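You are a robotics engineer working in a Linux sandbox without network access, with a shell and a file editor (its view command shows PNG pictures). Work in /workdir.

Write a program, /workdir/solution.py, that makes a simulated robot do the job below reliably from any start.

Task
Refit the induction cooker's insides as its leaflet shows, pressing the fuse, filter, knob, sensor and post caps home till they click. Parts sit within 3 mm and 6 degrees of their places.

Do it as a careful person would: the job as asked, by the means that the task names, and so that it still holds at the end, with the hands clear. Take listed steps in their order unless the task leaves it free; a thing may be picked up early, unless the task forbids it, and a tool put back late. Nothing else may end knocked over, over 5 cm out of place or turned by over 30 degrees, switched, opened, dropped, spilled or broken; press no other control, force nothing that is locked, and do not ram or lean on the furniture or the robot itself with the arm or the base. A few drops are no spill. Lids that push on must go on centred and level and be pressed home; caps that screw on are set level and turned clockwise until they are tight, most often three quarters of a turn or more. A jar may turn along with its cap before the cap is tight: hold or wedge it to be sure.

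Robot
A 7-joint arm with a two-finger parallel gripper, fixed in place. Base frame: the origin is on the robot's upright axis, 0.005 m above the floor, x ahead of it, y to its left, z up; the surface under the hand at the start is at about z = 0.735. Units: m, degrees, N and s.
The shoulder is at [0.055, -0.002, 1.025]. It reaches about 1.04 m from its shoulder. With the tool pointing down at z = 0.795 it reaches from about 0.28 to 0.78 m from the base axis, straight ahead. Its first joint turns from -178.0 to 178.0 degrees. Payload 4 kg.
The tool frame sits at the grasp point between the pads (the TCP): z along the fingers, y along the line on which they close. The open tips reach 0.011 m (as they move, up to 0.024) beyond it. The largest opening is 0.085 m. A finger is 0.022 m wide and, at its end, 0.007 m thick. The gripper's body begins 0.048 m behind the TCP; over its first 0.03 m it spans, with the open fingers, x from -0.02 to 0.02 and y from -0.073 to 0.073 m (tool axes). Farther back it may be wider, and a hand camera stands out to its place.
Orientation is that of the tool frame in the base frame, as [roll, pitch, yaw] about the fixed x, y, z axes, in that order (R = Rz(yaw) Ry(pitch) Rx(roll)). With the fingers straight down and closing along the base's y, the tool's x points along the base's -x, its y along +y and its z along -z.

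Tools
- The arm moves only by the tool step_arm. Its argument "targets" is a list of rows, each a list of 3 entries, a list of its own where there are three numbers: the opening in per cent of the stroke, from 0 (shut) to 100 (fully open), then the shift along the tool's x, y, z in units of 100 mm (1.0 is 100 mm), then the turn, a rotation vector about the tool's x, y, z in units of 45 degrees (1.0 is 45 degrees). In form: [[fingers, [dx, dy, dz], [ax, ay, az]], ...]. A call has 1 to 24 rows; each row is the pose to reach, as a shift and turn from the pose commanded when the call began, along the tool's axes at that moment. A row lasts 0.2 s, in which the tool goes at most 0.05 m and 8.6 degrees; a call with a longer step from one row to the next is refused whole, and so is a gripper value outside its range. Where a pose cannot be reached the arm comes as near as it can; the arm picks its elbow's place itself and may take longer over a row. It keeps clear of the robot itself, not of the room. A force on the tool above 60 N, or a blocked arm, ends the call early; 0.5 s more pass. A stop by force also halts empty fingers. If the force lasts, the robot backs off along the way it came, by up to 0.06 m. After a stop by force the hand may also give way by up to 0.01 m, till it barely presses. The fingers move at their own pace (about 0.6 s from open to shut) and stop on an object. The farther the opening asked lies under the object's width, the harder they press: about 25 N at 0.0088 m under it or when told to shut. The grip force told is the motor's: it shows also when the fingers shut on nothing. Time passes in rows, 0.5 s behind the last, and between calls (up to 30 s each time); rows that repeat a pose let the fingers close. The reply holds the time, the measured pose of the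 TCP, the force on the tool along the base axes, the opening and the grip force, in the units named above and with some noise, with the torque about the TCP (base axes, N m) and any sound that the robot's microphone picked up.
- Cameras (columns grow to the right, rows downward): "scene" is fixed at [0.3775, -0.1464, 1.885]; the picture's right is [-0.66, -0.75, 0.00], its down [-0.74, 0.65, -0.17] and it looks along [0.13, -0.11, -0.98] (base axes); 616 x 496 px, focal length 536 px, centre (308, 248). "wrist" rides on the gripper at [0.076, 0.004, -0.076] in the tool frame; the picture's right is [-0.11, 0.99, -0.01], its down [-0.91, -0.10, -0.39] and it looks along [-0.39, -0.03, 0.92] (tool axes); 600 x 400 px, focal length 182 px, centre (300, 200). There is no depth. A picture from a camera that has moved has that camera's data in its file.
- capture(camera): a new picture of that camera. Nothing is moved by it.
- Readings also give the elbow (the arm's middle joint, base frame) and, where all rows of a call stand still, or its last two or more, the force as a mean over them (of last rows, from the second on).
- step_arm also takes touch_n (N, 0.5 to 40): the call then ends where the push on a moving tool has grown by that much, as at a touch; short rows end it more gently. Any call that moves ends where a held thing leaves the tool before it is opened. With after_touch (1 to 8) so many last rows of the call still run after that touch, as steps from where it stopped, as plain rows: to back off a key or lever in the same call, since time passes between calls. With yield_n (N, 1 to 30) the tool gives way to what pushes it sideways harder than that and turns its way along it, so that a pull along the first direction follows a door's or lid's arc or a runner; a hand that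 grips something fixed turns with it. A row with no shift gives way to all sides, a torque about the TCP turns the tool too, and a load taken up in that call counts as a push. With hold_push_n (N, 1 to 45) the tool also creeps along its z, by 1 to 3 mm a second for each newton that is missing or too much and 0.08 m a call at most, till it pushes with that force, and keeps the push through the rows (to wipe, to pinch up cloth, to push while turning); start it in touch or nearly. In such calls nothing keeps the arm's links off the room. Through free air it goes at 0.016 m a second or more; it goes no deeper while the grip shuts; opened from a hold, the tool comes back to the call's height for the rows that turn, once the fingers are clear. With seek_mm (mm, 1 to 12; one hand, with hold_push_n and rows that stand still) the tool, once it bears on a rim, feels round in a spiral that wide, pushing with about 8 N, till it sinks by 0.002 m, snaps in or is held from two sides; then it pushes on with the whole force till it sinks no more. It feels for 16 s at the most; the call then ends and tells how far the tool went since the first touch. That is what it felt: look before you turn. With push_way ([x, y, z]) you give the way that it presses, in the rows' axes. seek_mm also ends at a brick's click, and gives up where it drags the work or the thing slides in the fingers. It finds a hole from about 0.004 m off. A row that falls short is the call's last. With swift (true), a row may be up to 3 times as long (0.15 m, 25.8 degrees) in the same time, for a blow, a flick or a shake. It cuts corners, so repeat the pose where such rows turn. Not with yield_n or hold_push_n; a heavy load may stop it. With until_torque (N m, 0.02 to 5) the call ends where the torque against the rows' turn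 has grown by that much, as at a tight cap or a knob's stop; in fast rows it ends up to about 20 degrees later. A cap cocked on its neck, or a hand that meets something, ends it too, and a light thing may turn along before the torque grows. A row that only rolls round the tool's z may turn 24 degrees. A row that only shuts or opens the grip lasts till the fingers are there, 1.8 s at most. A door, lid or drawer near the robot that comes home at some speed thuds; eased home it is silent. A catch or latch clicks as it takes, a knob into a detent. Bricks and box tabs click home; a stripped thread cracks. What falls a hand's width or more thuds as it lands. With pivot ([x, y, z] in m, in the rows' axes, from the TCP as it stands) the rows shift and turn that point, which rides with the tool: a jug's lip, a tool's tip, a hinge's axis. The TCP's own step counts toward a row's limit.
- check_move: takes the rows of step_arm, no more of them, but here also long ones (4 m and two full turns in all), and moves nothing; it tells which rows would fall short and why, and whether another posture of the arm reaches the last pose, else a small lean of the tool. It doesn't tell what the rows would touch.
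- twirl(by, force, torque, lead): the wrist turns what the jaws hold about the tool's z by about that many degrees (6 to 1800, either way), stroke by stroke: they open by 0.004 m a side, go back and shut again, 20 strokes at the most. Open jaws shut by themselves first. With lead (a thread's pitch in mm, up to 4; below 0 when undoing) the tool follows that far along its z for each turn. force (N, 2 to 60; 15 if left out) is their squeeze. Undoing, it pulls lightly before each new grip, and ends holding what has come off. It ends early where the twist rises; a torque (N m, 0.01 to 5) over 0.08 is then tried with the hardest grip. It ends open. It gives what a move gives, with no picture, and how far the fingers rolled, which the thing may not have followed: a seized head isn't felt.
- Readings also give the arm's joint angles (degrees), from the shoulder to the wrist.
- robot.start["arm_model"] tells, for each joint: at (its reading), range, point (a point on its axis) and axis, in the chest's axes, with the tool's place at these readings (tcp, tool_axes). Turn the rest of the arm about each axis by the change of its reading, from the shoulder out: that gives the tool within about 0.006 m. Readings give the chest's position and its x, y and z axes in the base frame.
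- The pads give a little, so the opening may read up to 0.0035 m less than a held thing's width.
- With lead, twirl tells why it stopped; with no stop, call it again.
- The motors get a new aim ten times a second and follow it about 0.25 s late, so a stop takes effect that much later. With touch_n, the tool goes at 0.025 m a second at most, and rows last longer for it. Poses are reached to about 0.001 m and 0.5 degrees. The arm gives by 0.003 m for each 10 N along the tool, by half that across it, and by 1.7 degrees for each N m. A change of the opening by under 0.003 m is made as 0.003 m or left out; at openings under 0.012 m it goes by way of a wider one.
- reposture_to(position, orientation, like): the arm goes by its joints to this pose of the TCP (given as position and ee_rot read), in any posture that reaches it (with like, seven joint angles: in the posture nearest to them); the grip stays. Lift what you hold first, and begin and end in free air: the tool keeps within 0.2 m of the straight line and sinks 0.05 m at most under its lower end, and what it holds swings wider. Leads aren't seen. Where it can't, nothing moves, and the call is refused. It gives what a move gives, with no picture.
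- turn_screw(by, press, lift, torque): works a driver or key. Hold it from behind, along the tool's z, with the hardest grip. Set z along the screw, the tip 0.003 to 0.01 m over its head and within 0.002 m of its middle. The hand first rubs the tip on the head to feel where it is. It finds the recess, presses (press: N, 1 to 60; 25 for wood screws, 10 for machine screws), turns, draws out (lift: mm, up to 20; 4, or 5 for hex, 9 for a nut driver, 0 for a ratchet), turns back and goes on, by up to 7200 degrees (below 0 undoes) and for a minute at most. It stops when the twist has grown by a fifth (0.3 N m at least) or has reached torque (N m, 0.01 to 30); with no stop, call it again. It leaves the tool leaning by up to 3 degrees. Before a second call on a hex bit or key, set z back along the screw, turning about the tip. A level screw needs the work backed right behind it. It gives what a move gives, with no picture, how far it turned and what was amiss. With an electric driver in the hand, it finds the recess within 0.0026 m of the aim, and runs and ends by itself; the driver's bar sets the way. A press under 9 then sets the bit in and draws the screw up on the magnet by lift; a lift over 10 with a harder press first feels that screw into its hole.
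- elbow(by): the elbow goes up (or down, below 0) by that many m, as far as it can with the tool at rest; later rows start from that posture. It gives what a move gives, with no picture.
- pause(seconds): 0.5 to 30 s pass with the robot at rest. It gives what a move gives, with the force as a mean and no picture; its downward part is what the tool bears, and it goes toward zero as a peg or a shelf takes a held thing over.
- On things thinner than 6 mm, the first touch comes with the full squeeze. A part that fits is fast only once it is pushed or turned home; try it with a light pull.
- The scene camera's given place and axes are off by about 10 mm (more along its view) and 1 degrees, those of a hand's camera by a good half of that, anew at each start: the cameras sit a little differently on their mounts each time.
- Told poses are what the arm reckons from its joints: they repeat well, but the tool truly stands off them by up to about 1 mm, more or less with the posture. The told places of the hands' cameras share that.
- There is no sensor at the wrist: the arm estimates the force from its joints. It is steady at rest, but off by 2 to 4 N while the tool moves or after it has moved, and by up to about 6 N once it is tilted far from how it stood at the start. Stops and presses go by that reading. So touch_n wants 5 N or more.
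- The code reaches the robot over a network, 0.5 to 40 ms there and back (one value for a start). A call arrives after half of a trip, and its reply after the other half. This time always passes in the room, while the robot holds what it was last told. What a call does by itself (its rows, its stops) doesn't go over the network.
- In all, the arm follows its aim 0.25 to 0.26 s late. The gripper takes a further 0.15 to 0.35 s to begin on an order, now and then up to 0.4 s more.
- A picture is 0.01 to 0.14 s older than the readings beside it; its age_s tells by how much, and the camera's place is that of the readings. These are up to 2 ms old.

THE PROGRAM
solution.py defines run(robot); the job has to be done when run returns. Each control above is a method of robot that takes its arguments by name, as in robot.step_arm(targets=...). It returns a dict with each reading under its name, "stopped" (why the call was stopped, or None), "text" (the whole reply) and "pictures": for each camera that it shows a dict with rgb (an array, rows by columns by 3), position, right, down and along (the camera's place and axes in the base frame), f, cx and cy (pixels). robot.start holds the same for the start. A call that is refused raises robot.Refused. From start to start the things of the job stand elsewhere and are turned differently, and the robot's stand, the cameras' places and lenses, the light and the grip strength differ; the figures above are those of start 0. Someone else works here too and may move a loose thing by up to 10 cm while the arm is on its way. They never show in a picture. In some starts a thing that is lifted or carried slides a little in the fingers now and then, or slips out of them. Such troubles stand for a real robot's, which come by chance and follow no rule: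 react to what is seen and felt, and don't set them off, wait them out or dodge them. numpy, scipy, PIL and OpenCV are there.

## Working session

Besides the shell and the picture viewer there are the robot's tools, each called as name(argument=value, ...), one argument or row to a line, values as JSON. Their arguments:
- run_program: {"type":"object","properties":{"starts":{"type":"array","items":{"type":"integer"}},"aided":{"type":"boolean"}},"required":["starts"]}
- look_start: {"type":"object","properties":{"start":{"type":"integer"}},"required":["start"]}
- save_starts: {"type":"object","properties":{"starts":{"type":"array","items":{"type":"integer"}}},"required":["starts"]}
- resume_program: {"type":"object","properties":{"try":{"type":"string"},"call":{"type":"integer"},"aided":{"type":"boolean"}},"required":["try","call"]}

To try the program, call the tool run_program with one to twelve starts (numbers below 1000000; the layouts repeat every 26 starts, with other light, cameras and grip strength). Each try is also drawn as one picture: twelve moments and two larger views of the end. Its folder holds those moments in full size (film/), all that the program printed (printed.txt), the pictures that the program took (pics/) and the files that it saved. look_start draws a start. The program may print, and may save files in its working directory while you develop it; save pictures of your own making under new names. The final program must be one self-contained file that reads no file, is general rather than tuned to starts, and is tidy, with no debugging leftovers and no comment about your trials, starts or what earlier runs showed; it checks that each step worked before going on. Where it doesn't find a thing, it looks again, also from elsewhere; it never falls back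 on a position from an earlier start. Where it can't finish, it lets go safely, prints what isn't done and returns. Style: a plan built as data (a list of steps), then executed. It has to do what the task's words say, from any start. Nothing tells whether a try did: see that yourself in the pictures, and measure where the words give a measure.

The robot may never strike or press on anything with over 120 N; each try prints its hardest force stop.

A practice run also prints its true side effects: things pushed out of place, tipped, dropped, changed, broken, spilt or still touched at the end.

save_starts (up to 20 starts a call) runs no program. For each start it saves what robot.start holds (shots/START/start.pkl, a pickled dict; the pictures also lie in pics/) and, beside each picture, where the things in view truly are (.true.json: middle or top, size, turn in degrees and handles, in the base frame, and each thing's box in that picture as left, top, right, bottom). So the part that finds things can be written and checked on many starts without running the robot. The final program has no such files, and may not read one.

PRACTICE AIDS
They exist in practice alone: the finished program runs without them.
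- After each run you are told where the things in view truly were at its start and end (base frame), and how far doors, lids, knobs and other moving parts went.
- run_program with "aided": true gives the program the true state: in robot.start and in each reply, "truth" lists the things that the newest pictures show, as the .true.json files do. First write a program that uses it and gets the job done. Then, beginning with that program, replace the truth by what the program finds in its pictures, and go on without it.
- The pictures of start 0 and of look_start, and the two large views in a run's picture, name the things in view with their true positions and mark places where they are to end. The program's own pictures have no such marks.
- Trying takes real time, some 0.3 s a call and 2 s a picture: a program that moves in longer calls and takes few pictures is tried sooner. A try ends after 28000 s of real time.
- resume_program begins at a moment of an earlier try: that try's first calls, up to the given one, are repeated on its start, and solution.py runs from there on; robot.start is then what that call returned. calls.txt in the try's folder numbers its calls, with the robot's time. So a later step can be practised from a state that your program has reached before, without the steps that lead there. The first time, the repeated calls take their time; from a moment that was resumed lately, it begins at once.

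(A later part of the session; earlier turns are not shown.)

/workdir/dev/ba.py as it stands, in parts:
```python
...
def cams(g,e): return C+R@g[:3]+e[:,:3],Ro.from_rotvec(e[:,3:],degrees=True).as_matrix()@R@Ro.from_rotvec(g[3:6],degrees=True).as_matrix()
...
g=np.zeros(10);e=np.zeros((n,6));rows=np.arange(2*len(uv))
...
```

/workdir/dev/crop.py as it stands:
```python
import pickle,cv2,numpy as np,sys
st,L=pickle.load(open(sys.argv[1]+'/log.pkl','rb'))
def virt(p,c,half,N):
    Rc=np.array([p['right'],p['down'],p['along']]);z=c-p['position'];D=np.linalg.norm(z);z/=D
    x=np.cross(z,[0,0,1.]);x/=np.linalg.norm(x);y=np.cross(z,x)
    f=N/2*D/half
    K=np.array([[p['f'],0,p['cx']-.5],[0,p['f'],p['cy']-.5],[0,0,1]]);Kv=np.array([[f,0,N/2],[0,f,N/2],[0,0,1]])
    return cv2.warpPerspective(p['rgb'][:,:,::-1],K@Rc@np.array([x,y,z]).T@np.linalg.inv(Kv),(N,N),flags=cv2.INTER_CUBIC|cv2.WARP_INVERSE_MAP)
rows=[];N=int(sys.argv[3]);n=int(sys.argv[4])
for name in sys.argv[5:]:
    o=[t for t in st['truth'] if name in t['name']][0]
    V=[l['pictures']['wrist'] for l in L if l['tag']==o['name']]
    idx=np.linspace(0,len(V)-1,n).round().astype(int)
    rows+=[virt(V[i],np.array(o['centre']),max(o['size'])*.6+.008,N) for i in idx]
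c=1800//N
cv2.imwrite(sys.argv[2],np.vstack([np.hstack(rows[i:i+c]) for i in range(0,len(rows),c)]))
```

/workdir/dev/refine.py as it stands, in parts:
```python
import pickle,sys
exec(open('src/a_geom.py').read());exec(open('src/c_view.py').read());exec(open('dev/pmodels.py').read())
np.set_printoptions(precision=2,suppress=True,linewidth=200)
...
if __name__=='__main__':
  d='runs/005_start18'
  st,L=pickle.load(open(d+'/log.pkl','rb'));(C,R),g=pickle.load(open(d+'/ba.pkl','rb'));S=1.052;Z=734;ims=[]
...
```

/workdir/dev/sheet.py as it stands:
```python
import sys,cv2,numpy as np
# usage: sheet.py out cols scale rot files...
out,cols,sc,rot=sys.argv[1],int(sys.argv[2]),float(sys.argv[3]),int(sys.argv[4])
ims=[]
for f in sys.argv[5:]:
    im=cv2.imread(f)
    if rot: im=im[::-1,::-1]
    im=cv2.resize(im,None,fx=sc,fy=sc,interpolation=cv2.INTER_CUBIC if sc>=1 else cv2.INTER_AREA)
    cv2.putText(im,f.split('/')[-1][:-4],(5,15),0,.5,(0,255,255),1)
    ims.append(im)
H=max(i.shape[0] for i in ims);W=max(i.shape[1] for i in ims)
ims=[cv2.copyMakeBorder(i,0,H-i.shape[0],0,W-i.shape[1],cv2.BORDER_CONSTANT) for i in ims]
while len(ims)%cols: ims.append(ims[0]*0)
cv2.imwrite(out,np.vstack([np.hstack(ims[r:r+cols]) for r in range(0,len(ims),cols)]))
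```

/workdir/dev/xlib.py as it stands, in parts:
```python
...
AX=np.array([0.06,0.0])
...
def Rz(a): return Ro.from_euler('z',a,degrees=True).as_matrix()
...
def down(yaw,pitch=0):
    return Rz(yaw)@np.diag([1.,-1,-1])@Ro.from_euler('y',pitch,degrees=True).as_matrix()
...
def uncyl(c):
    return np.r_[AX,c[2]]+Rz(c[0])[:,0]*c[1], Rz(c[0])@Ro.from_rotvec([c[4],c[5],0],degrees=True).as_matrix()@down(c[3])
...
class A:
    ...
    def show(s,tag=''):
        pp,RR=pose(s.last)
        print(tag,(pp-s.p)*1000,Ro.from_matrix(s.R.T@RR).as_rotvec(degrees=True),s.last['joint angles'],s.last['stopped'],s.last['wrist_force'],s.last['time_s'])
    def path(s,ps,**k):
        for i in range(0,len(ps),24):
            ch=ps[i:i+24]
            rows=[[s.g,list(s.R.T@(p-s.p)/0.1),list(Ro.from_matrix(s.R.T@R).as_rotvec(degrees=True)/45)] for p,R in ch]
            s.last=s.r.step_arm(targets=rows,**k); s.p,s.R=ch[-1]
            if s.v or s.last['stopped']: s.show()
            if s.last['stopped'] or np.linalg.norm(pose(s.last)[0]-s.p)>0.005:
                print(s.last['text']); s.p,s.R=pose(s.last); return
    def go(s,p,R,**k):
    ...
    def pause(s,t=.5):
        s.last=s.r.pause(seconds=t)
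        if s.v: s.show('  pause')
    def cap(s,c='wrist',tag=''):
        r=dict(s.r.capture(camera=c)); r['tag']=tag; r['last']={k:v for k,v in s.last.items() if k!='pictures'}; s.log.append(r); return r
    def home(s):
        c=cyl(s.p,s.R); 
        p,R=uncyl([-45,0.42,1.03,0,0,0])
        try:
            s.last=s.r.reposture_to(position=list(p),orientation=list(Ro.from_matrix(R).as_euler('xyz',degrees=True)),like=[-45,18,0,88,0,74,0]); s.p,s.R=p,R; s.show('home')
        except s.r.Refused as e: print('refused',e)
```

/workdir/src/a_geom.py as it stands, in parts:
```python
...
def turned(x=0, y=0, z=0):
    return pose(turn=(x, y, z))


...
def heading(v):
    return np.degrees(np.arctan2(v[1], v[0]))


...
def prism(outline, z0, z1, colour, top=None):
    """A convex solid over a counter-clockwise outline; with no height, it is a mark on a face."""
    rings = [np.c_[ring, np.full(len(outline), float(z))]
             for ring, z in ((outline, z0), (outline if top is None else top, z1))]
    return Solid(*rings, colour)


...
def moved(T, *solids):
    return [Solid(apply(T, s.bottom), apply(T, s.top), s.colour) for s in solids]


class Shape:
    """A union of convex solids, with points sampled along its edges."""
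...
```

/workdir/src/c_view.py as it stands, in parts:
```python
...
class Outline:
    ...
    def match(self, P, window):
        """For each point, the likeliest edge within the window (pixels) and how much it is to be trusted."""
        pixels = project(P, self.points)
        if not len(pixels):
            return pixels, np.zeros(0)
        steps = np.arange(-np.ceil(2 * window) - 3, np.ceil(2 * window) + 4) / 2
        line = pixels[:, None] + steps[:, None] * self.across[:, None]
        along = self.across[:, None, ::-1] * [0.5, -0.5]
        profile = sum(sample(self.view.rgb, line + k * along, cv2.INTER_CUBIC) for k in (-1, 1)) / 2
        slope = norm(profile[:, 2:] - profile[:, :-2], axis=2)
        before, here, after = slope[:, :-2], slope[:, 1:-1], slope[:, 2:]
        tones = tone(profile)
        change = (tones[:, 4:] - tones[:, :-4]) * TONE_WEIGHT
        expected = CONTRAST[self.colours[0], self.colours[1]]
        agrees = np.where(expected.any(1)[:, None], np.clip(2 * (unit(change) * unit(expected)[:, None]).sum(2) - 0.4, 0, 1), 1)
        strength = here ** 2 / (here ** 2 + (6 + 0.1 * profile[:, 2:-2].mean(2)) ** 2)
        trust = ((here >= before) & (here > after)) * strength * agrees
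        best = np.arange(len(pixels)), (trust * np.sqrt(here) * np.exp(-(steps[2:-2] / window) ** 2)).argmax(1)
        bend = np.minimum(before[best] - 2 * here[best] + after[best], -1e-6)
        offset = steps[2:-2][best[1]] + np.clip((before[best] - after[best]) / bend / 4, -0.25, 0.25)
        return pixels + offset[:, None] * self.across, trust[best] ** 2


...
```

View /workdir/v/b.png

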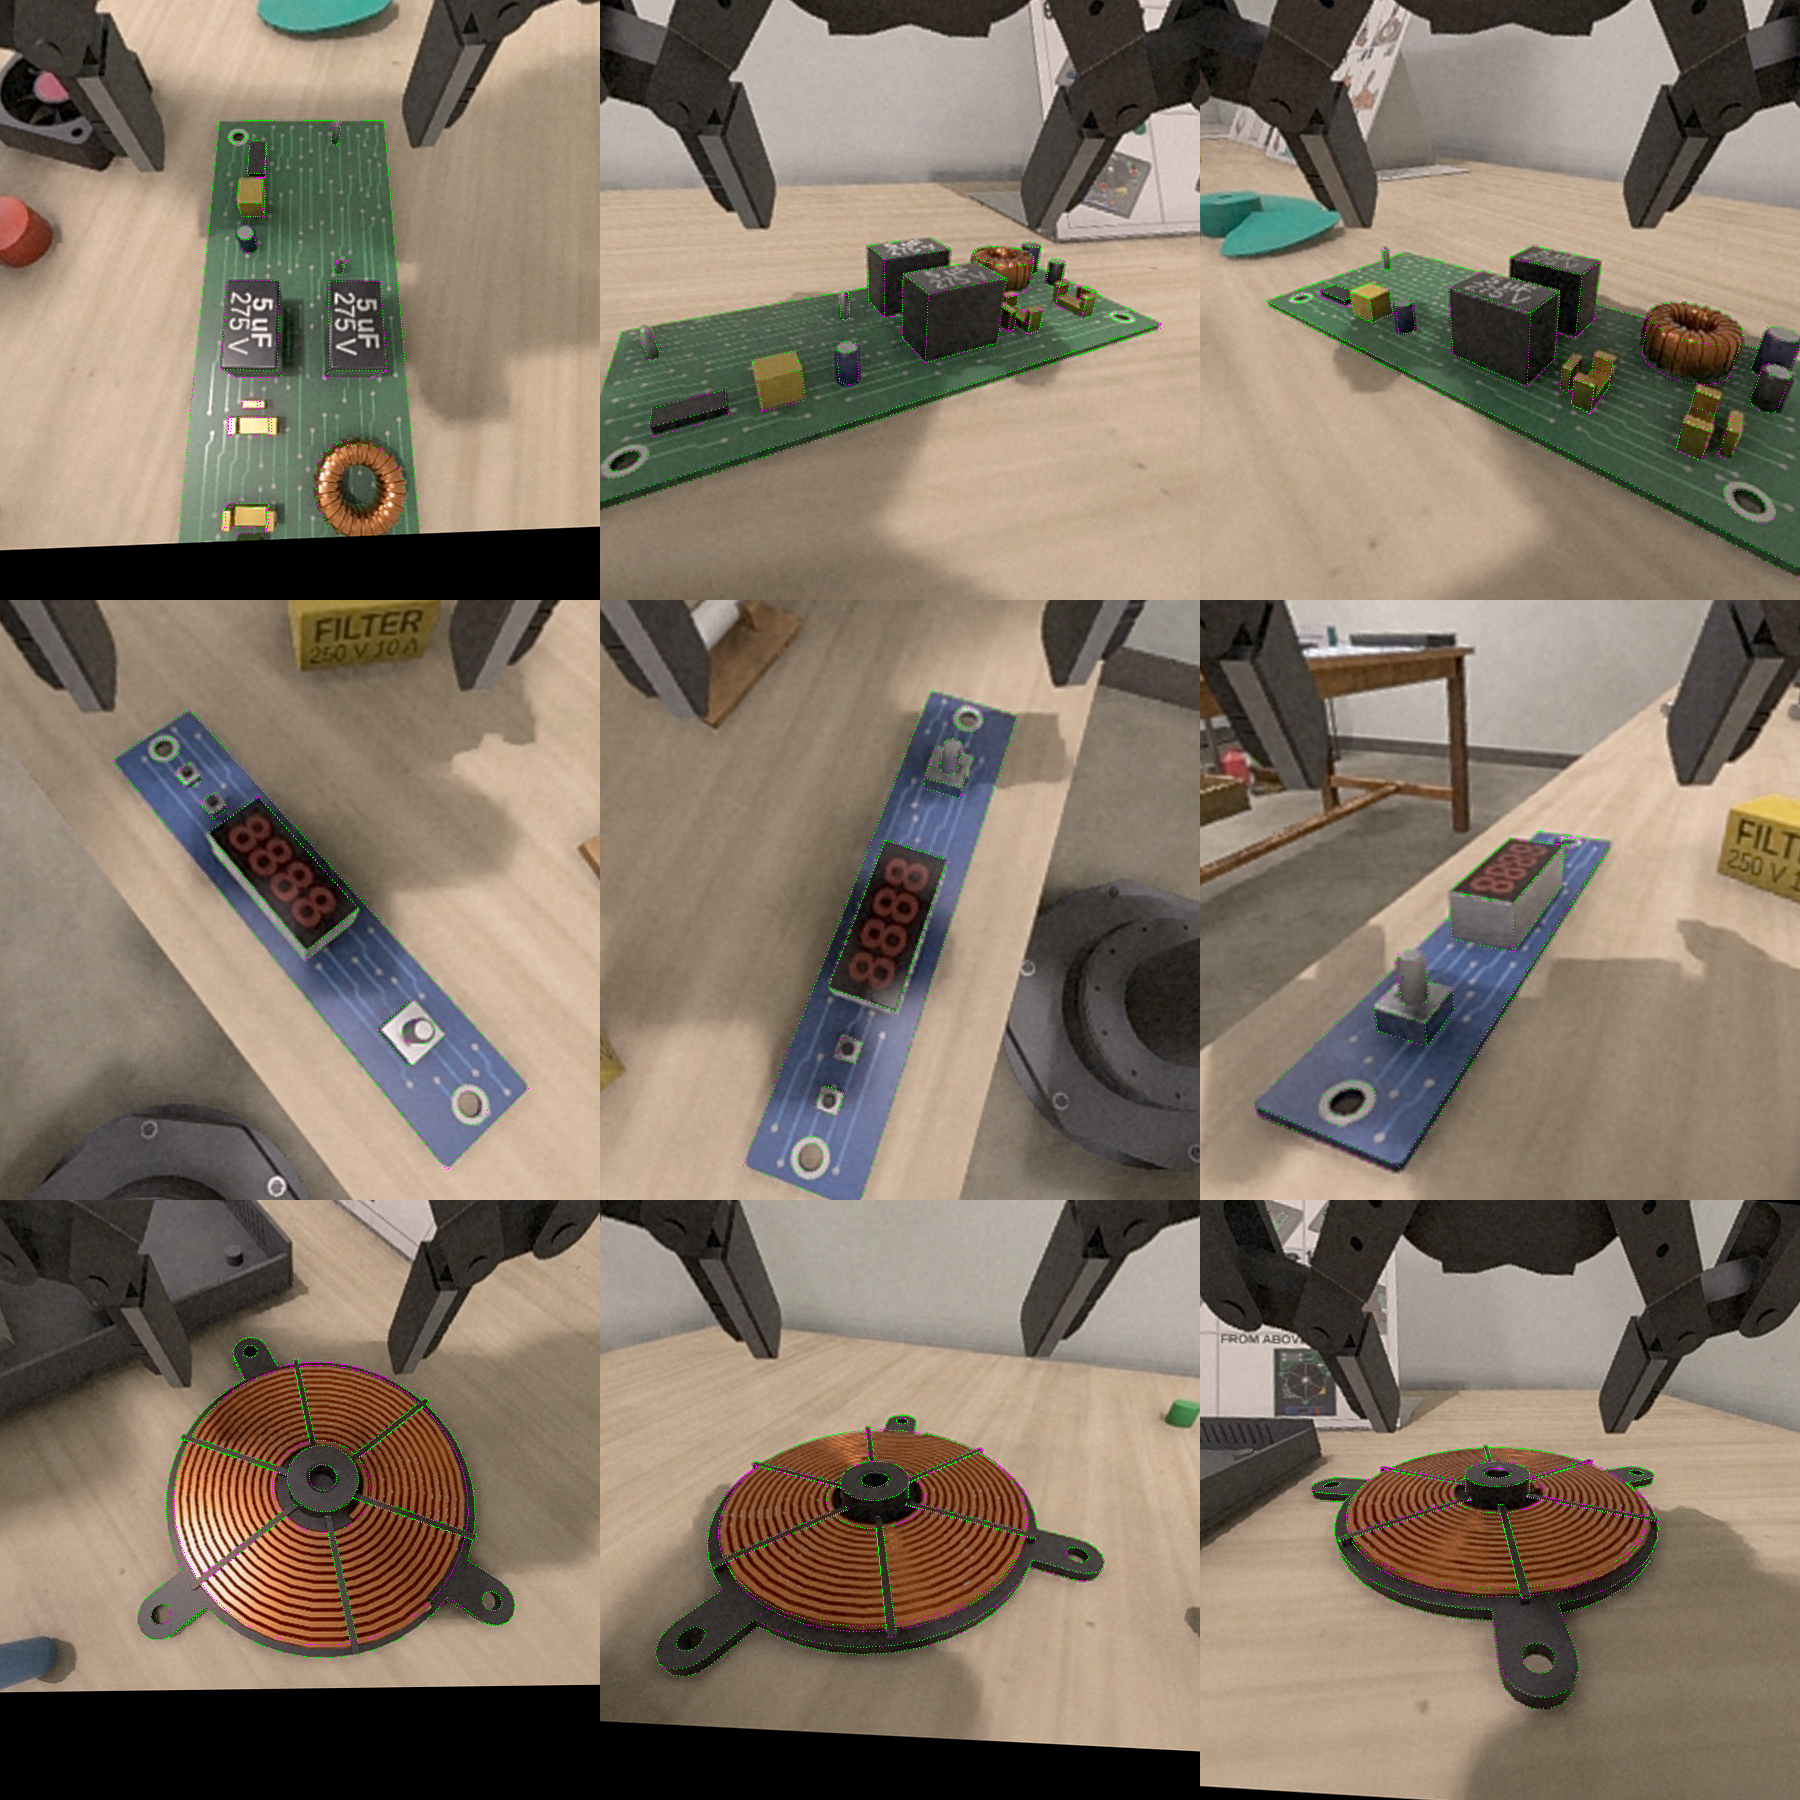

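View /workdir/v/a.png

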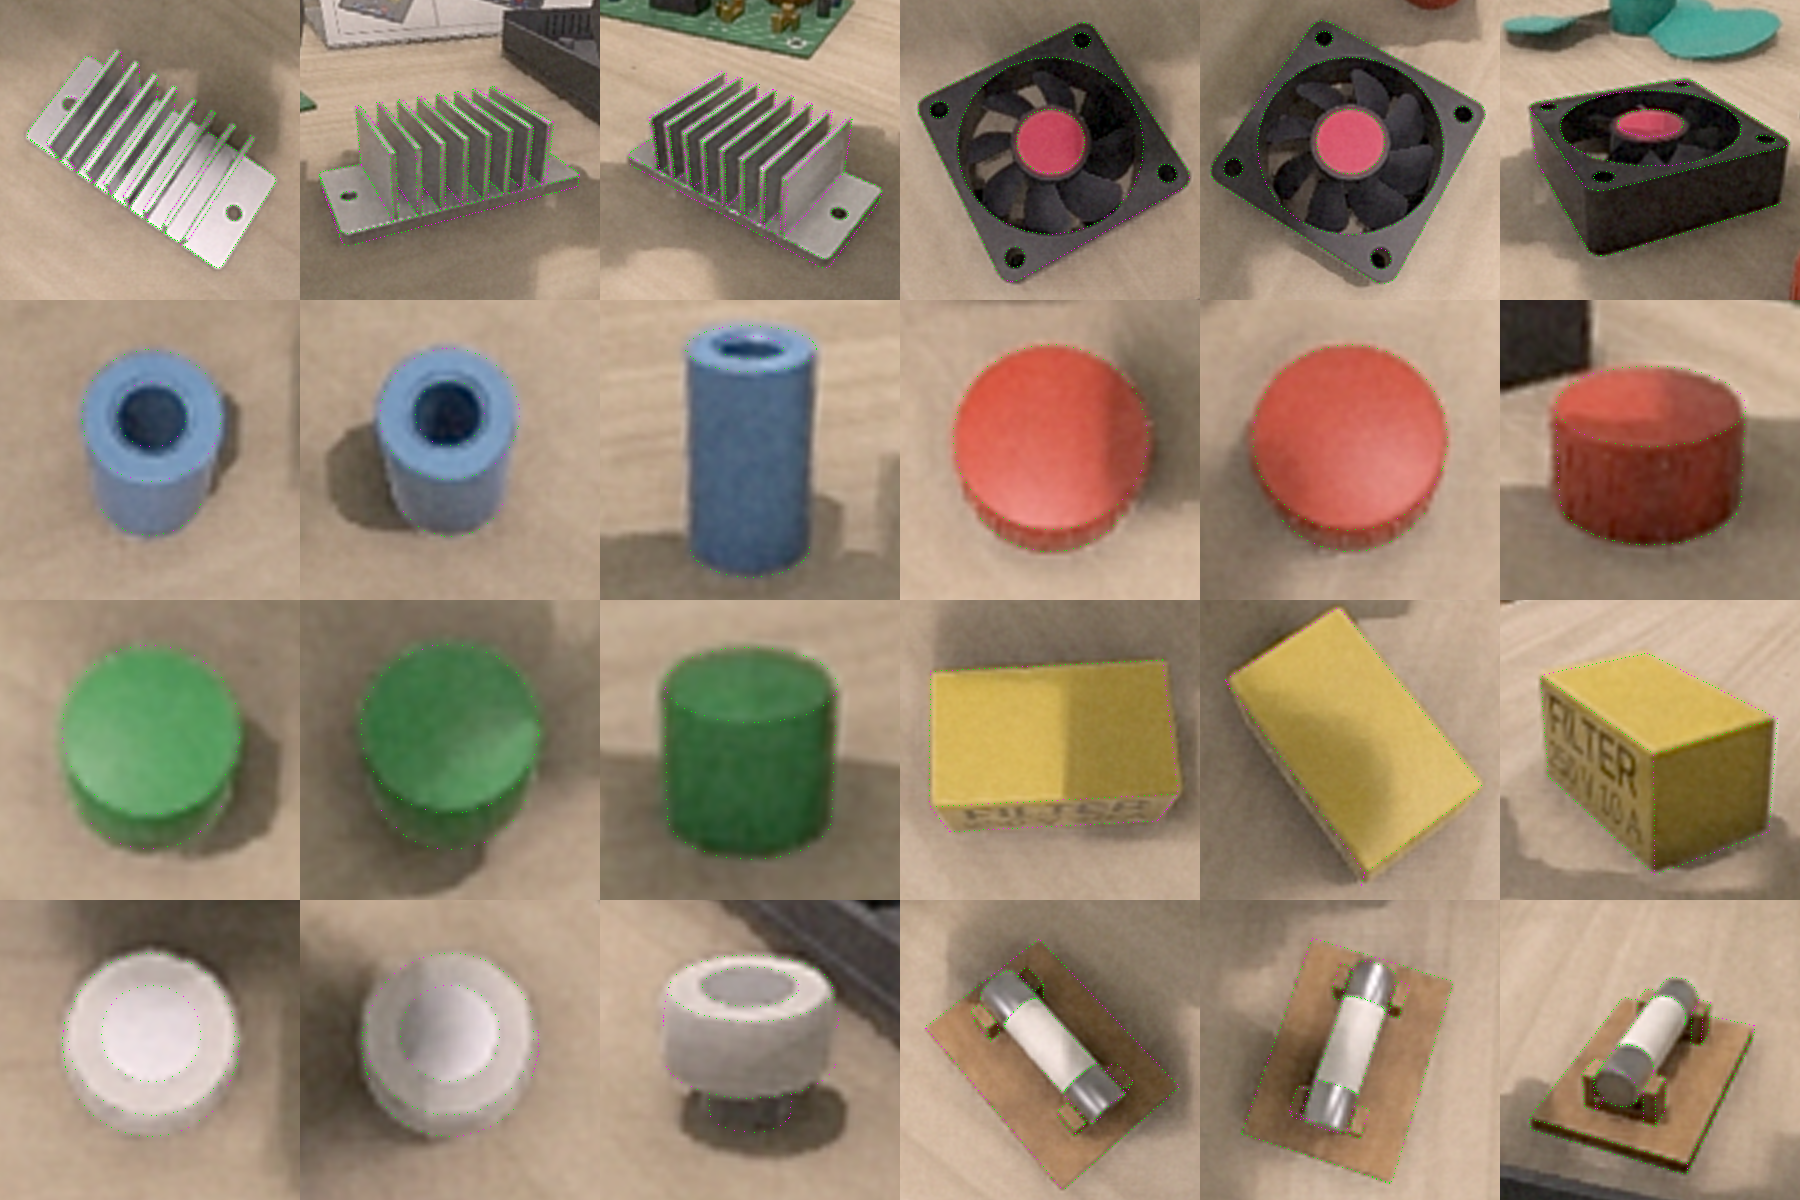

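```bash
cd /workdir; export OMP_NUM_THREADS=1; python3 - <<'E'
s=open('src/c_view.py').read()
s=s.replace("slope = norm(profile[:, 2:] - profile[:, :-2], axis=2)","light = np.maximum(profile, 0) ** 2 / (2 * np.maximum(profile.mean((1, 2), keepdims=True), 20))\n        slope = norm(light[:, 2:] - light[:, :-2], axis=2)")
open('/tmp/c_lin.py','w').write(s)
open('/tmp/refine_lin.py','w').write(open('dev/refine.py').read().replace('src/c_view.py','/tmp/c_lin.py'))
E
python3 /tmp/refine_lin.py 300 sink fan sleeve knob cap filter sensor fuse display
cat > dev/leaf2.py <<'E'
import sys;sys.argv=['','runs/005_start18']
import io,contextlib
with contextlib.redirect_stdout(io.StringIO()): exec(open('dev/ba.py').read())
Y=X[(X[:,2]>770)&(X[:,0]>700)&(X[:,0]<1000)&(abs(X[:,1]+100)<350)];best=0
rg=np.random.default_rng(0)
for _ in range(500):
    a=Y[rg.choice(len(Y),3,False)];nn=np.cross(a[1]-a[0],a[2]-a[0]);nn/=np.linalg.norm(nn);i=abs((Y-a[0])@nn)<2
    if i.sum()>best: best=i.sum();I=i
c=Y[I].mean(0);nn=np.linalg.svd(Y[I]-c)[2][2];nn*=np.sign(nn[2]);print(best,c,nn,np.degrees(np.arccos(nn[2])))
ex=np.cross([0,0,1],nn);ex/=np.linalg.norm(ex);ey=np.cross(nn,ex);c=c-ey*(c[2]-734)/ey[2];print(c,np.degrees(np.arctan2(ex[1],ex[0])))
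Cc,Rc=cams(g,e);x,y=np.meshgrid(np.arange(-350,350,.5),np.arange(380,-20,-.5));P=c+x[...,None]*ex+y[...,None]*ey;num=0;den=1e-9
for v,cc,rr in zip(V,Cc,Rc):
    q=(P-cc)@rr;u=(q[...,:2]/np.maximum(q[...,2:],1)*(f+g[6])+[299.5,199.5]+g[7:9]).astype(np.float32)
    w=cv2.remap(mask,u,None,0)[...,None]*(max(0,(cc-c)@nn)/np.linalg.norm(q,axis=2,keepdims=True)**3*1e5)**3
    num=num+w*cv2.remap(v['rgb'],u,None,2);den=den+w
im=(num/den)[:,:,::-1].astype(np.uint8).copy()
for a in range(-350,350,50):
    cv2.putText(im,str(a),((a+350)*2,12),0,.4,(0,0,255));cv2.putText(im,str(a),(0,(380-a)*2),0,.4,(0,0,255))
    for b in range(0,380,50): cv2.circle(im,((a+350)*2,(380-b)*2),2,(0,0,255),-1)
cv2.imwrite('v/b.png',im)
E
python3 dev/leaf2.py; python3 dev/crop.py runs/005_start18 v/c.png 150 12 filter; python3 dev/sheet.py v/a.png 1 1 0 v/b.png; python3 -c "
import cv2,numpy as np
a=cv2.imread('v/b.png');c=cv2.imread('v/c.png');cv2.imwrite('v/a.png',np.vstack([a,c[:,400:]]))"
```

```text
sink [590.89  36.16 734.  ] [  0.13  -0.2  -93.65] sup 0.69 t=3.91 L=77.30 W=35.61 hx=32.80 hole=2.60 pitch=6.88 ft=1.34 fw=35.71 h=24.79
fan [582.05 254.47 734.09] [ 0.05  0.13 80.43] sup 0.73 h=17.80 L=55.69 c=3.87 R=24.89 r=8.89 hx=22.38 hole=2.66
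sleeve [ 381.92 -441.53  733.96] [ -0.27   0.18 171.96] sup 0.58 h=27.67 r=7.83 hole=4.10
knob [580.08 179.8  733.91] [ -0.25  -0.11 -36.06] sup 0.66 r=12.66 h=14.58
cap [ 405.03 -598.38  733.91] [   0.08   -0.02 -159.68] sup 0.70 r=8.17 h=14.70
filter [495.77 174.44 733.97] [  0.02  -0.4  -38.4 ] sup 0.50 L=43.06 W=25.41 h=23.56
sensor [ 363.95 -216.65  734.15] [ -0.07  -0.09 -52.91] sup 0.64 h=18.12 sr=5.43 sh=8.43 r=10.99 h1=12.64? rt=10.06 mr=6.04
fuse [491.83  35.82 734.29] [-0.4  -0.24 71.12] sup 0.63 r=4.77 a=9.92 L=18.58 z=12.52 t=3.71 bl=50.17 bw=35.72 fd=14.97 fy=7.01 fl=5.72 fw=2.58 fh=12.95
display [406.05 115.96 734.76] [  0.24  -0.07 -96.25] sup 0.74 t=2.09 L=149.28 W=30.05 bx=-8.04 by=0.03 bl=41.57 bw=17.49 bz=15.79 ml=41.52 mw=17.50 hx=67.70 ring=4.62 hole=3.18 kx=-47.34 kd=6.46 kw=5.39 kz=5.05 ex=44.74 ew=11.53 ez=8.04 er=2.89 eh=17.43
92 [ 813.869 -191.154  817.88 ] [-0.851  0.095  0.517] 58.895598669843544
[ 763.575 -185.515  734.   ] -96.39794431508706/workdir/dev/leaf2.py:7: RuntimeWarning: invalid value encountered in divide
  a=Y[rg.choice(len(Y),3,False)];nn=np.cross(a[1]-a[0],a[2]-a[0]);nn/=np.linalg.norm(nn);i=abs((Y-a[0])@nn)<2
```

View /workdir/v/a.png

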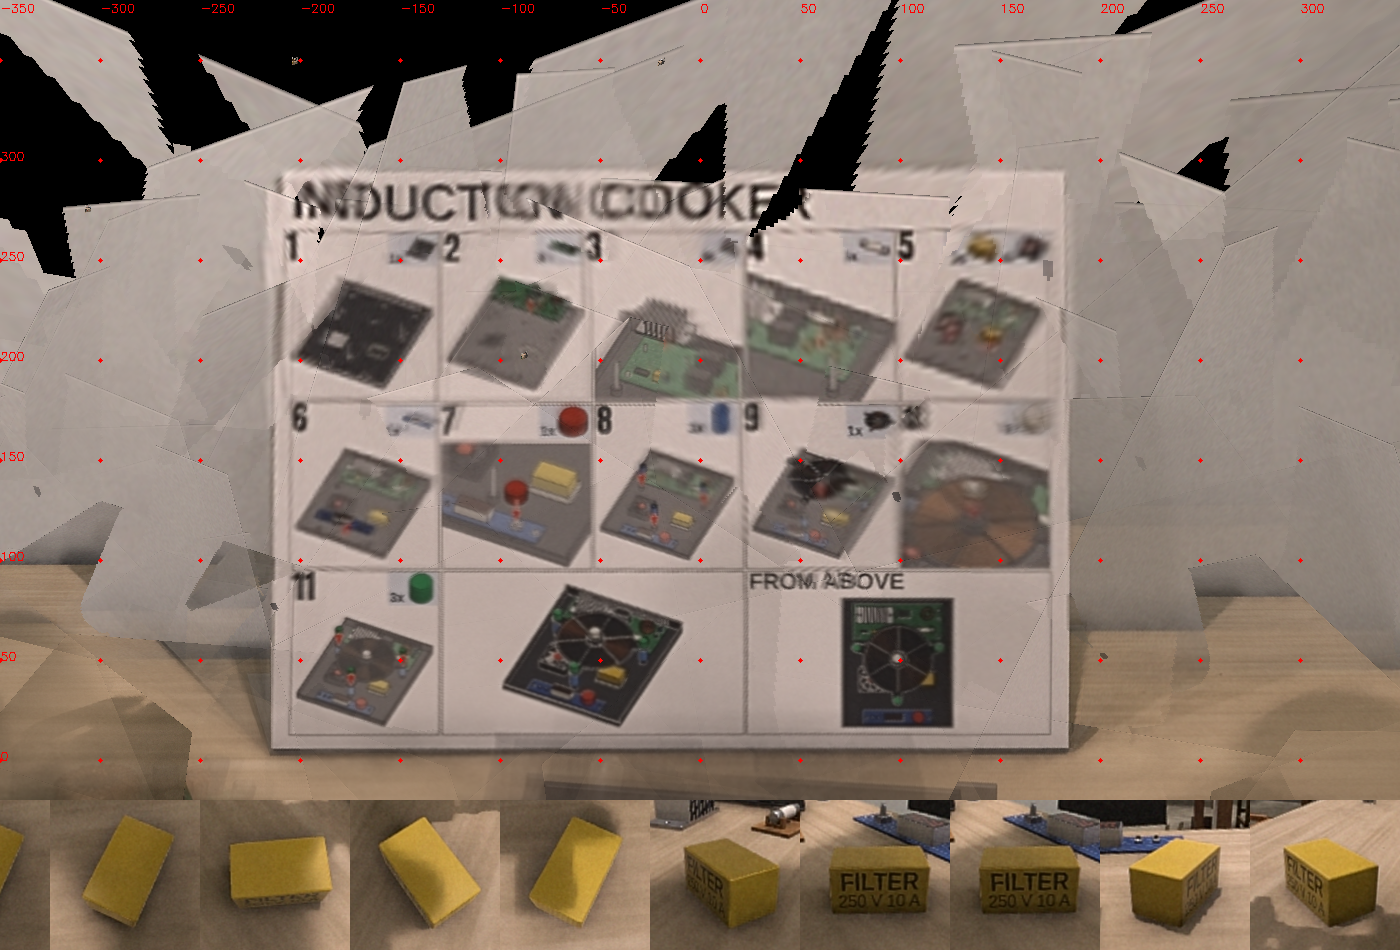

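```bash
cd /workdir; cat > src/b_models.py <<'E'


# ---------------------------------------------------------------- the cooker's parts, at nominal size

COLOURS = dict(table=(170, 145, 120), black=(52, 52, 54), white=(200, 197, 190), green=(45, 125, 62),
               blue=(55, 95, 165), red=(200, 48, 48), yellow=(205, 160, 35), copper=(150, 68, 28),
               brass=(170, 130, 40), wood=(140, 88, 42), metal=None, hole=None)
POSTS = ((-88, 33), (88, 33), (0, -81))
COIL_Y = 9
BOTH = (-1, 1)


def pin(x, y, r, z0, z1, taper):
    return [rod(x, y, r, z0, z1 - taper, "metal", n=16), rod(x, y, r, z1 - taper, z1, "metal", 0.6 * r, n=16)]


def eyelet(x, y):
    return [rod(x, y, 4.75, 2, 2, "white"), rod(x, y, 3, 2.02, 2.02, "hole")]


def chassis_shape():
    solids = [box(0, 0, 240, 280, 4, 8, "black"), box(0, 138.6, 240, 2.8, 8, 29.7, "black"),
              box(0, -138.6, 234.4, 2.8, 8, 16.7, "black"), box(0, 0, 160, 200, 0, 4, "black")]
    solids += [rod(x, y, 5.4, 8, 14, "black", n=16) for x in (-85, 0, 85) for y in (58, 118)]
    solids += [box(x, -117, 3.6, 23.6, 8, 13.8, "black") for x in (-35, 45)]
    for k in BOTH:
        solids += [box(118.6 * k, -1.4, 2.8, 277.2, 8, 23.7, "black"), rod(68 * k, -117, 5.4, 8, 14, "black", n=16),
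                   box(55 + 24.45 * k, -35, 2.1, 28.8, 8, 17, "white"), box(55, -35 + 15.45 * k, 51, 2.1, 8, 17, "white")]
        solids += pin(85 * k, 58, 2.5, 14, 23, 2) + pin(68 * k, -117, 2.5, 14, 23, 2)
        solids += pin(-55 + 22.5 * k, -35 + 22.5 * k, 2, 8, 22, 1.5)
    for x, y in POSTS:
        solids += [rod(x, y, 6.9, 8, 18, "black", n=16)] + pin(x, y, 3.5, 18, 60, 3)
    return Shape(solids)


def power_board_shape():
    solids = [box(0, 0, 190, 80, 0, 2, "green"), box(12, 18, 29.6, 17.6, 2, 27.3, "black"),
              box(12, -16, 29.6, 17.6, 2, 27.3, "black"), rod(62, 19, 13.6, 2, 16.4, "copper"),
              box(-48, -21, 11.8, 9.8, 2, 12.6, "yellow"), box(-71, -20.2, 17.7, 7.6, 2, 5.3, "black"),
              rod(-28, -22, 3, 2, 13.6, "metal", n=16), rod(85.8, 25.7, 4.6, 2, 16.6, "metal", n=16),
              rod(85.6, 7.5, 3.3, 2, 13.8, "metal", n=16)]
    for k in BOTH:
        solids += eyelet(85 * k, -30) + pin(-50 + 33 * k, 16, 1.9, 2, 13.6, 1.5)
        solids += [box(58 + 14 * k, -17, 5.8, 10.4, 2, 6.4, "brass"), box(58 + 21.1 * k, -17, 2.6, 7, 2, 11, "brass")]
        solids += [box(58 + 14 * k, -17 + 6.5 * j, 5.8, 2.6, 2, 13, "brass") for j in BOTH]
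    return Shape(solids)


def display_board_shape():
    solids = [box(0, 0, 150, 30, 0, 2, "blue"), box(-8, 0, 41.7, 17.6, 2, 15.9, "metal"),
              box(-8, 0, 41.6, 17.5, 15.9, 15.9, "black"), box(45, 0, 11.6, 11.6, 2, 8, "metal"),
              rod(45, 0, 2.9, 8, 17, "metal", n=16), rod(45, 0, 2.9, 17, 19, "metal", 2, n=16)]
    for k in BOTH:
        solids += eyelet(68 * k, 0) + [box(-47.5 + 6.5 * k, 0, 5.5, 5.5, 2, 5, "metal")]
    return Shape(solids)


def coil_shape():
    solids = [rod(0, 0, 74.9, 0, 4.7, "black", n=48), rod(0, 0, 70, 4.7, 8, "copper", n=48),
              rod(0, 0, 22.5, 8, 8, "black"), rod(0, 0, 15.9, 4.7, 17.6, "black"), rod(0, 0, 6.2, 17.6, 17.6, "hole")]
    for x, y in POSTS:
        r = np.hypot(x, y - COIL_Y)
        ear = prism(np.vstack([arc(r, 0, 10, -90, 90, 9), [(72, 10), (72, -10)]]), 0, 4.7, "black")
        solids += moved(at(yaw=heading((x, y - COIL_Y))), ear, rod(r, 0, 4.1, 4.7, 4.7, "hole"))
    for a in range(30, 360, 60):
        solids += moved(at(yaw=a), box(45, 0, 58, 2.8, 8, 8.6, "black"))
    return Shape(solids)


def heat_sink_shape():
    return Shape([box(0, 0, 77.7, 35.9, 0, 3.9, "metal", 2)] + [rod(33 * k, 0, 2.5, 3.9, 3.9, "hole") for k in BOTH]
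                 + [box(6.89 * (k - 3.5), 0, 1.5, 35.8, 3.9, 24.9, "metal") for k in range(8)])


def fan_shape():
    return Shape([box(0, 0, 55.8, 55.8, 0, 17.8, "black", 3.9), rod(0, 0, 24.9, 17.8, 17.8, "hole"),
                  rod(0, 0, 9, 17.82, 17.82, "red")]
                 + [rod(22.5 * k, 22.5 * j, 2.5, 17.8, 17.8, "hole") for k in BOTH for j in BOTH], 0.7)


def fuse_shape():
    return Shape(moved(turned(y=90), rod(0, 0, 4.8, -10, 10, "white"), rod(0, 0, 4.8, 10, 18.8, "metal"),
                       rod(0, 0, 4.8, -18.8, -10, "metal")), 0.5)


def cradle_shape():
    return Shape([box(0, 0, 50, 36, 0, 3.8, "wood")]
                 + [box(15 * k, 7 * j, 5.8, 2.7, 3.8, 13, "wood") for k in BOTH for j in BOTH])


def sensor_shape():
    return Shape([rod(0, 0, 5.3, 0, 8.2, "black"), rod(0, 0, 11, 8.2, 15.5, "white"),
                  rod(0, 0, 11, 15.5, 18, "white", 10.1), rod(0, 0, 6, 18, 18, "metal")], 0.5)


def leaflet_shape():
    card = [box(0, 150, 400, 290, -3, 0, "white"), box(113.5, 49, 56, 64, 0, 0, "black"),
            prism(np.array([(-84, 36), (-25, 17), (7, 68), (-51, 88)]), 0, 0, "black"),
            prism(np.array([(-189, 200), (-143, 186), (-119, 226), (-163, 241)]), 0, 0, "black")]
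    return Shape(moved(turned(x=59), *card), 2)
E
cat dev/xlib.py > solution.py; cat >> solution.py <<'E'
def run(robot):
    T=robot.start['truth']
    a=A(robot); a.home()
    a.go(*uncyl([25,.33,1.08,0,0,0])); a.cap('scene',tag='park')
    a.go(*uncyl([-110,.33,1.08,0,0,0])); a.cap('scene',tag='park2')
    a.go(*uncyl([-45,.42,1.03,0,0,0]))
    z0=T[0]['foot_top_z'][0]
    c=np.array(T[0]['centre']); az=np.degrees(np.arctan2(*(c[:2]-AX)[::-1]))
    c=c-Rz(az)[:,0]*.03
    for (y,pitch,h,off),g in zip(((-150,0,.2,.05),(-150,-25,.12,-.03),(-90,0,.12,.05),(-60,-25,.13,-.03),(0,20,.13,.1),(0,0,.18,.02),(60,-25,.13,-.03),(90,0,.12,.05),(150,-25,.12,-.03),(150,0,.1,.05)),[100]*10):
        a.go(np.r_[c[:2],z0+h]-Rz(az+y)[:,0]*off,down(az+y,pitch)); a.pause(); a.cap(tag='cal')
    a.go(np.r_[c[:2]-Rz(az)[:2,0]*.03,z0+.15],down(az+160,-50))
    for g in (100,75,50,30,15,0):
        a.g=g; a.path([(a.p,a.R)]*3); a.pause(); a.cap(tag='hand'); print(g,a.last['gripper_width'],a.last['finger_force'],end='; ')
    a.cap('scene',tag='side')
    a.go(np.r_[T[0]['centre'][:2],z0+.12],down(az+90)); a.go(a.p-[0,0,.075],a.R)
    p0=a.p
    a.path([(p0-[0,0,.001*k],a.R) for k in range(1,25)],touch_n=6); a.pause(); a.cap(tag='touch'); print(a.last['position'],a.last['wrist_force'],z0)
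    a.path([(a.p+[0,0,.02],a.R)]*3); a.show('lift')
    a.go(a.p+[0,0,.1],a.R); a.g=100
    for o in T[1:]:
        c=np.array(o['centre']); az=np.degrees(np.arctan2(*(c[:2]-AX)[::-1])); r=np.linalg.norm(c[:2]-AX)
        p,R=uncyl([az,min(r,.68),z0+.11,90 if r<.68 else 160,0,0]); a.go(p,R); a.pause(); a.cap(tag=o['name'])
    pickle.dump((dict(robot.start),a.log),open('log.pkl','wb'))
E
```

```text
(no output)
```

run_program(
  starts=[7,20,21],
  aided=true,
)

```text
start 7: the program ran to its end; ended at 137 s after 108 calls; force stops 0; side effects: none; picture: runs/006_start7/film.png
truly, at the start (base frame, m): cooker chassis middle [0.351, -0.427, 0.774], turned -144.0 degrees; power board middle [0.672, -0.292, 0.758], turned -128.0 degrees; heat sink middle [0.54, -0.159, 0.757], turned -118.0 degrees; cooling fan middle [0.564, -0.01, 0.753], turned 172.0 degrees; display board middle [0.424, -0.142, 0.754], turned -121.0 degrees; induction coil middle [0.282, -0.807, 0.753], turned -131.0 degrees; blue sleeve middle [0.194, -0.549, 0.758], turned -45.0 degrees; blue sleeve middle [0.541, -0.559, 0.758], turned 13.0 degrees; blue sleeve middle [0.147, -0.51, 0.758], turned -124.0 degrees; ceramic fuse middle [0.457, -0.251, 0.757], turned 66.0 degrees; mains filter middle [0.643, -0.15, 0.756], turned 9.0 degrees; red dial knob middle [0.341, -0.2, 0.752], turned -154.0 degrees; heat sensor middle [0.396, -0.649, 0.753], turned -103.0 degrees; green post cap middle [0.147, -0.587, 0.752], turned -135.0 degrees; green post cap middle [0.093, -0.645, 0.752], turned -75.0 degrees; green post cap middle [0.243, -0.556, 0.752], turned 134.0 degrees
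truly, at the end (base frame, m): cooker chassis middle [0.351, -0.427, 0.774], turned -144.0 degrees; power board middle [0.672, -0.292, 0.758], turned -128.0 degrees; heat sink middle [0.54, -0.159, 0.757], turned -118.0 degrees; cooling fan middle [0.564, -0.01, 0.753], turned 172.0 degrees; display board middle [0.424, -0.142, 0.754], turned -121.0 degrees; induction coil middle [0.282, -0.807, 0.753], turned -131.0 degrees; blue sleeve middle [0.194, -0.549, 0.758], turned -45.0 degrees; blue sleeve middle [0.541, -0.559, 0.758], turned 13.0 degrees; blue sleeve middle [0.147, -0.51, 0.758], turned -124.0 degrees; ceramic fuse middle [0.457, -0.251, 0.757], turned 66.0 degrees; mains filter middle [0.643, -0.15, 0.756], turned 9.0 degrees; red dial knob middle [0.341, -0.2, 0.752], turned -154.0 degrees; heat sensor middle [0.396, -0.649, 0.753], turned -103.0 degrees; green post cap middle [0.147, -0.587, 0.752], turned -135.0 degrees; green post cap middle [0.093, -0.645, 0.752], turned -75.0 degrees; green post cap middle [0.243, -0.556, 0.752], turned 134.0 degrees
home [0.52 0.38 0.4 ] [ 0.   0.1 -0.1] [-46.9, 16.4, -2.4, 90.1, 0.7, 73.5, -0.5] None [4.8, 1.7, -0.7] 4.9
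100 0.085 0.1; 75 0.0644 0.1; 50 0.0425 0.0; 30 0.0254 0.1; 15 0.0133 0.1; 0 0.0 62.4;  [-0.4 -0.7 10.6] [ 0.1  -0.1  -0.03] [-72.4, 50.1, -28.1, 90.1, 29.5, 47.4, 66.7] stopped in row 17: the force on the tool changed by as much as was asked; the commanded pose now lies on the row's line, as far along as the tool got [4.5, 1.1, 0.8] 78.0
time_s: 78.0
position: [0.3506, -0.4277, 0.7766]
ee_rot: [-179.9, 0.1, 34.3]
wrist_force: [4.5, 1.1, 0.8]
moment: [-0.1, 0.76, 0.1]
gripper_width: 0.0
finger_force: 62.4
joint angles: [-72.4, 50.1, -28.1, 90.1, 29.5, 47.4, 66.7]
elbow: [0.151, -0.3082, 1.297]
joints allow a turn about the tool's z of: [310.0, -130.0]
chest position: [0.0001, 0.0001, 1.0249]
chest axes: [[1.0, 0.0, 0.0], [0.0, 1.0, 0.0], [0.0, 0.0, 1.0]]
stopped in row 17: the force on the tool changed by as much as was asked; the commanded pose now lies on the row's line, as far along as the tool got
[0.3507, -0.4278, 0.7766] [4.9, 0.9, 0.2] 0.745
lift [-0.2  0.2  0.2] [0. 0. 0.] [-72.9, 48.2, -29.0, 89.6, 28.4, 49.7, 67.5] None [3.2, 0.9, -0.8] 80.2

start 20: the program ran to its end; ended at 135 s after 108 calls; force stops 0; side effects: none; picture: runs/006_start20/film.png
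truly, at the start (base frame, m): cooker chassis middle [0.369, -0.482, 0.777], turned -123.0 degrees; power board middle [0.6, -0.332, 0.76], turned -129.0 degrees; heat sink middle [0.467, -0.226, 0.759], turned -154.0 degrees; cooling fan middle [0.581, -0.128, 0.755], turned 174.0 degrees; display board middle [0.375, -0.22, 0.756], turned -134.0 degrees; induction coil middle [0.181, -0.751, 0.755], turned -37.0 degrees; blue sleeve middle [0.187, -0.571, 0.761], turned 163.0 degrees; blue sleeve middle [0.25, -0.656, 0.761], turned 158.0 degrees; blue sleeve middle [0.28, -0.285, 0.761], turned -162.0 degrees; ceramic fuse middle [0.059, -0.608, 0.759], turned -95.0 degrees; mains filter middle [0.131, -0.432, 0.759], turned 170.0 degrees; red dial knob middle [0.616, -0.487, 0.754], turned 64.0 degrees; heat sensor middle [0.566, -0.246, 0.755], turned 68.0 degrees; green post cap middle [0.014, -0.655, 0.754], turned -79.0 degrees; green post cap middle [0.081, -0.474, 0.754], turned 54.0 degrees; green post cap middle [-0.011, -0.582, 0.754], turned 86.0 degrees
truly, at the end (base frame, m): cooker chassis middle [0.369, -0.482, 0.777], turned -123.0 degrees; power board middle [0.6, -0.332, 0.76], turned -129.0 degrees; heat sink middle [0.467, -0.226, 0.759], turned -154.0 degrees; cooling fan middle [0.581, -0.128, 0.755], turned 174.0 degrees; display board middle [0.375, -0.22, 0.756], turned -134.0 degrees; induction coil middle [0.181, -0.751, 0.755], turned -37.0 degrees; blue sleeve middle [0.25, -0.656, 0.761], turned 158.0 degrees; ceramic fuse middle [0.059, -0.608, 0.759], turned -95.0 degrees; mains filter middle [0.131, -0.432, 0.759], turned 170.0 degrees; red dial knob middle [0.616, -0.487, 0.754], turned 64.0 degrees; heat sensor middle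 [0.566, -0.246, 0.755], turned 68.0 degrees; green post cap middle [0.014, -0.655, 0.754], turned -79.0 degrees; green post cap middle [0.081, -0.474, 0.754], turned 54.0 degrees; green post cap middle [-0.011, -0.582, 0.754], turned 86.0 degrees; fuse rest middle [0.059, -0.608, 0.753], turned 85.0 degrees
home [-0.28 -0.12  0.1 ] [ 0.2 -0.  -0. ] [-44.5, 16.3, 1.1, 90.1, -0.6, 73.5, 0.7] None [1.0, 0.4, 0.5] 8.0
100 0.0853 0.0; 75 0.0641 0.0; 50 0.0423 0.0; 30 0.0252 0.3; 15 0.0133 0.0; 0 0.0 66.9;  [-0.4 -0.3 11. ] [-0.1   0.1  -0.14] [-62.3, 52.0, -9.0, 77.7, 9.0, 50.9, 83.9] stopped in row 17: the force on the tool changed by as much as was asked; the commanded pose now lies on the row's line, as far along as the tool got [0.2, 1.3, 2.5] 78.1
time_s: 78.1
position: [0.3686, -0.4823, 0.778]
ee_rot: [179.9, -0.1, 32.8]
wrist_force: [0.2, 1.3, 2.5]
moment: [-0.01, 0.12, -0.13]
gripper_width: 0.0
finger_force: 66.8
joint angles: [-62.3, 52.0, -9.0, 77.7, 9.0, 50.9, 83.9]
elbow: [0.209, -0.296, 1.2849]
joints allow a turn about the tool's z of: [300.0, -120.0]
chest position: [0.0, 0.0001, 1.0246]
chest axes: [[1.0, 0.0, 0.0], [0.0, 1.0, 0.0], [0.0, 0.0, 1.0]]
stopped in row 17: the force on the tool changed by as much as was asked; the commanded pose now lies on the row's line, as far along as the tool got
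[0.3687, -0.4824, 0.7781] [0.4, 0.9, 1.7] 0.746
lift [-0.1 -0.2 -0.3] [0. 0. 0.] [-62.5, 50.3, -9.2, 77.1, 8.8, 53.2, 84.1] None [1.4, 0.4, -0.2] 80.2

start 21: the program ran to its end; ended at 145 s after 108 calls; force stops 0; side effects: none; picture: runs/006_start21/film.png
truly, at the start (base frame, m): cooker chassis middle [0.424, -0.514, 0.767], turned -156.0 degrees; power board middle [0.768, -0.317, 0.751], turned -180.0 degrees; heat sink middle [0.61, -0.22, 0.749], turned -142.0 degrees; cooling fan middle [0.506, -0.287, 0.746], turned 95.0 degrees; display board middle [0.422, -0.19, 0.746], turned -125.0 degrees; induction coil middle [0.231, -0.797, 0.746], turned -137.0 degrees; blue sleeve middle [0.01, -0.786, 0.751], turned 56.0 degrees; blue sleeve middle [0.536, -0.158, 0.751], turned -82.0 degrees; blue sleeve middle [0.123, -0.612, 0.751], turned -115.0 degrees; ceramic fuse middle [0.585, -0.133, 0.75], turned 39.0 degrees; mains filter middle [0.167, -0.591, 0.749], turned -99.0 degrees; red dial knob middle [0.058, -0.591, 0.744], turned 6.0 degrees; heat sensor middle [0.286, -0.377, 0.746], turned 39.0 degrees; green post cap middle [0.067, -0.631, 0.744], turned 72.0 degrees; green post cap middle [0.605, -0.425, 0.744], turned 69.0 degrees; green post cap middle [0.165, -0.513, 0.744], turned -112.0 degrees
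truly, at the end (base frame, m): cooker chassis middle [0.424, -0.514, 0.767], turned -156.0 degrees; power board middle [0.768, -0.317, 0.751], turned -180.0 degrees; heat sink middle [0.61, -0.22, 0.749], turned -142.0 degrees; cooling fan middle [0.506, -0.287, 0.746], turned 95.0 degrees; display board middle [0.422, -0.19, 0.746], turned -125.0 degrees; induction coil middle [0.231, -0.797, 0.746], turned -137.0 degrees; blue sleeve middle [0.01, -0.786, 0.751], turned 56.0 degrees; blue sleeve middle [0.536, -0.158, 0.751], turned -82.0 degrees; blue sleeve middle [0.123, -0.612, 0.751], turned -115.0 degrees; ceramic fuse middle [0.585, -0.133, 0.75], turned 39.0 degrees; mains filter middle [0.167, -0.591, 0.749], turned -99.0 degrees; red dial knob middle [0.058, -0.591, 0.744], turned 6.0 degrees; heat sensor middle [0.286, -0.377, 0.746], turned 39.0 degrees; green post cap middle [0.067, -0.631, 0.744], turned 72.0 degrees; green post cap middle [0.605, -0.425, 0.744], turned 69.0 degrees; green post cap middle [0.165, -0.513, 0.744], turned -112.0 degrees
home [ 0.12 -0.42  0.  ] [-0.1 -0.2  0.3] [-46.6, 16.6, -2.0, 89.8, 0.7, 73.8, -0.8] None [-0.6, -1.1, 0.6] 7.3
100 0.0853 0.1; 75 0.0645 0.1; 50 0.0424 0.0; 30 0.0251 0.2; 15 0.0132 0.0; 0 0.0 69.7;  [-0.1 -0.1 11.2] [ 0.1  -0.   -0.09] [-65.5, 62.1, -25.4, 61.2, 25.4, 61.8, 75.7] stopped in row 18: the force on the tool changed by as much as was asked; the commanded pose now lies on the row's line, as far along as the tool got [-0.1, -0.3, 1.5] 77.9
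time_s: 77.9
position: [0.4239, -0.5141, 0.7682]
ee_rot: [-179.9, 0.0, 35.4]
wrist_force: [-0.1, -0.3, 1.5]
moment: [0.04, -0.05, 0.14]
gripper_width: 0.0
finger_force: 69.9
joint angles: [-65.5, 62.1, -25.4, 61.2, 25.4, 61.8, 75.7]
elbow: [0.208, -0.3401, 1.2242]
joints allow a turn about the tool's z of: [290.0, -110.0]
chest position: [0.0001, -0.0002, 1.0248]
chest axes: [[1.0, 0.0, 0.0], [0.0, 1.0, 0.0], [0.0, 0.0, 1.0]]
stopped in row 18: the force on the tool changed by as much as was asked; the commanded pose now lies on the row's line, as far along as the tool got
[0.424, -0.5143, 0.7682] [0.0, -0.5, 1.1] 0.736
lift [-0.2  0.6  0. ] [0. 0. 0.] [-65.6, 60.5, -25.7, 60.8, 24.8, 63.8, 76.1] None [-0.1, -0.4, 0.4] 80.1
```

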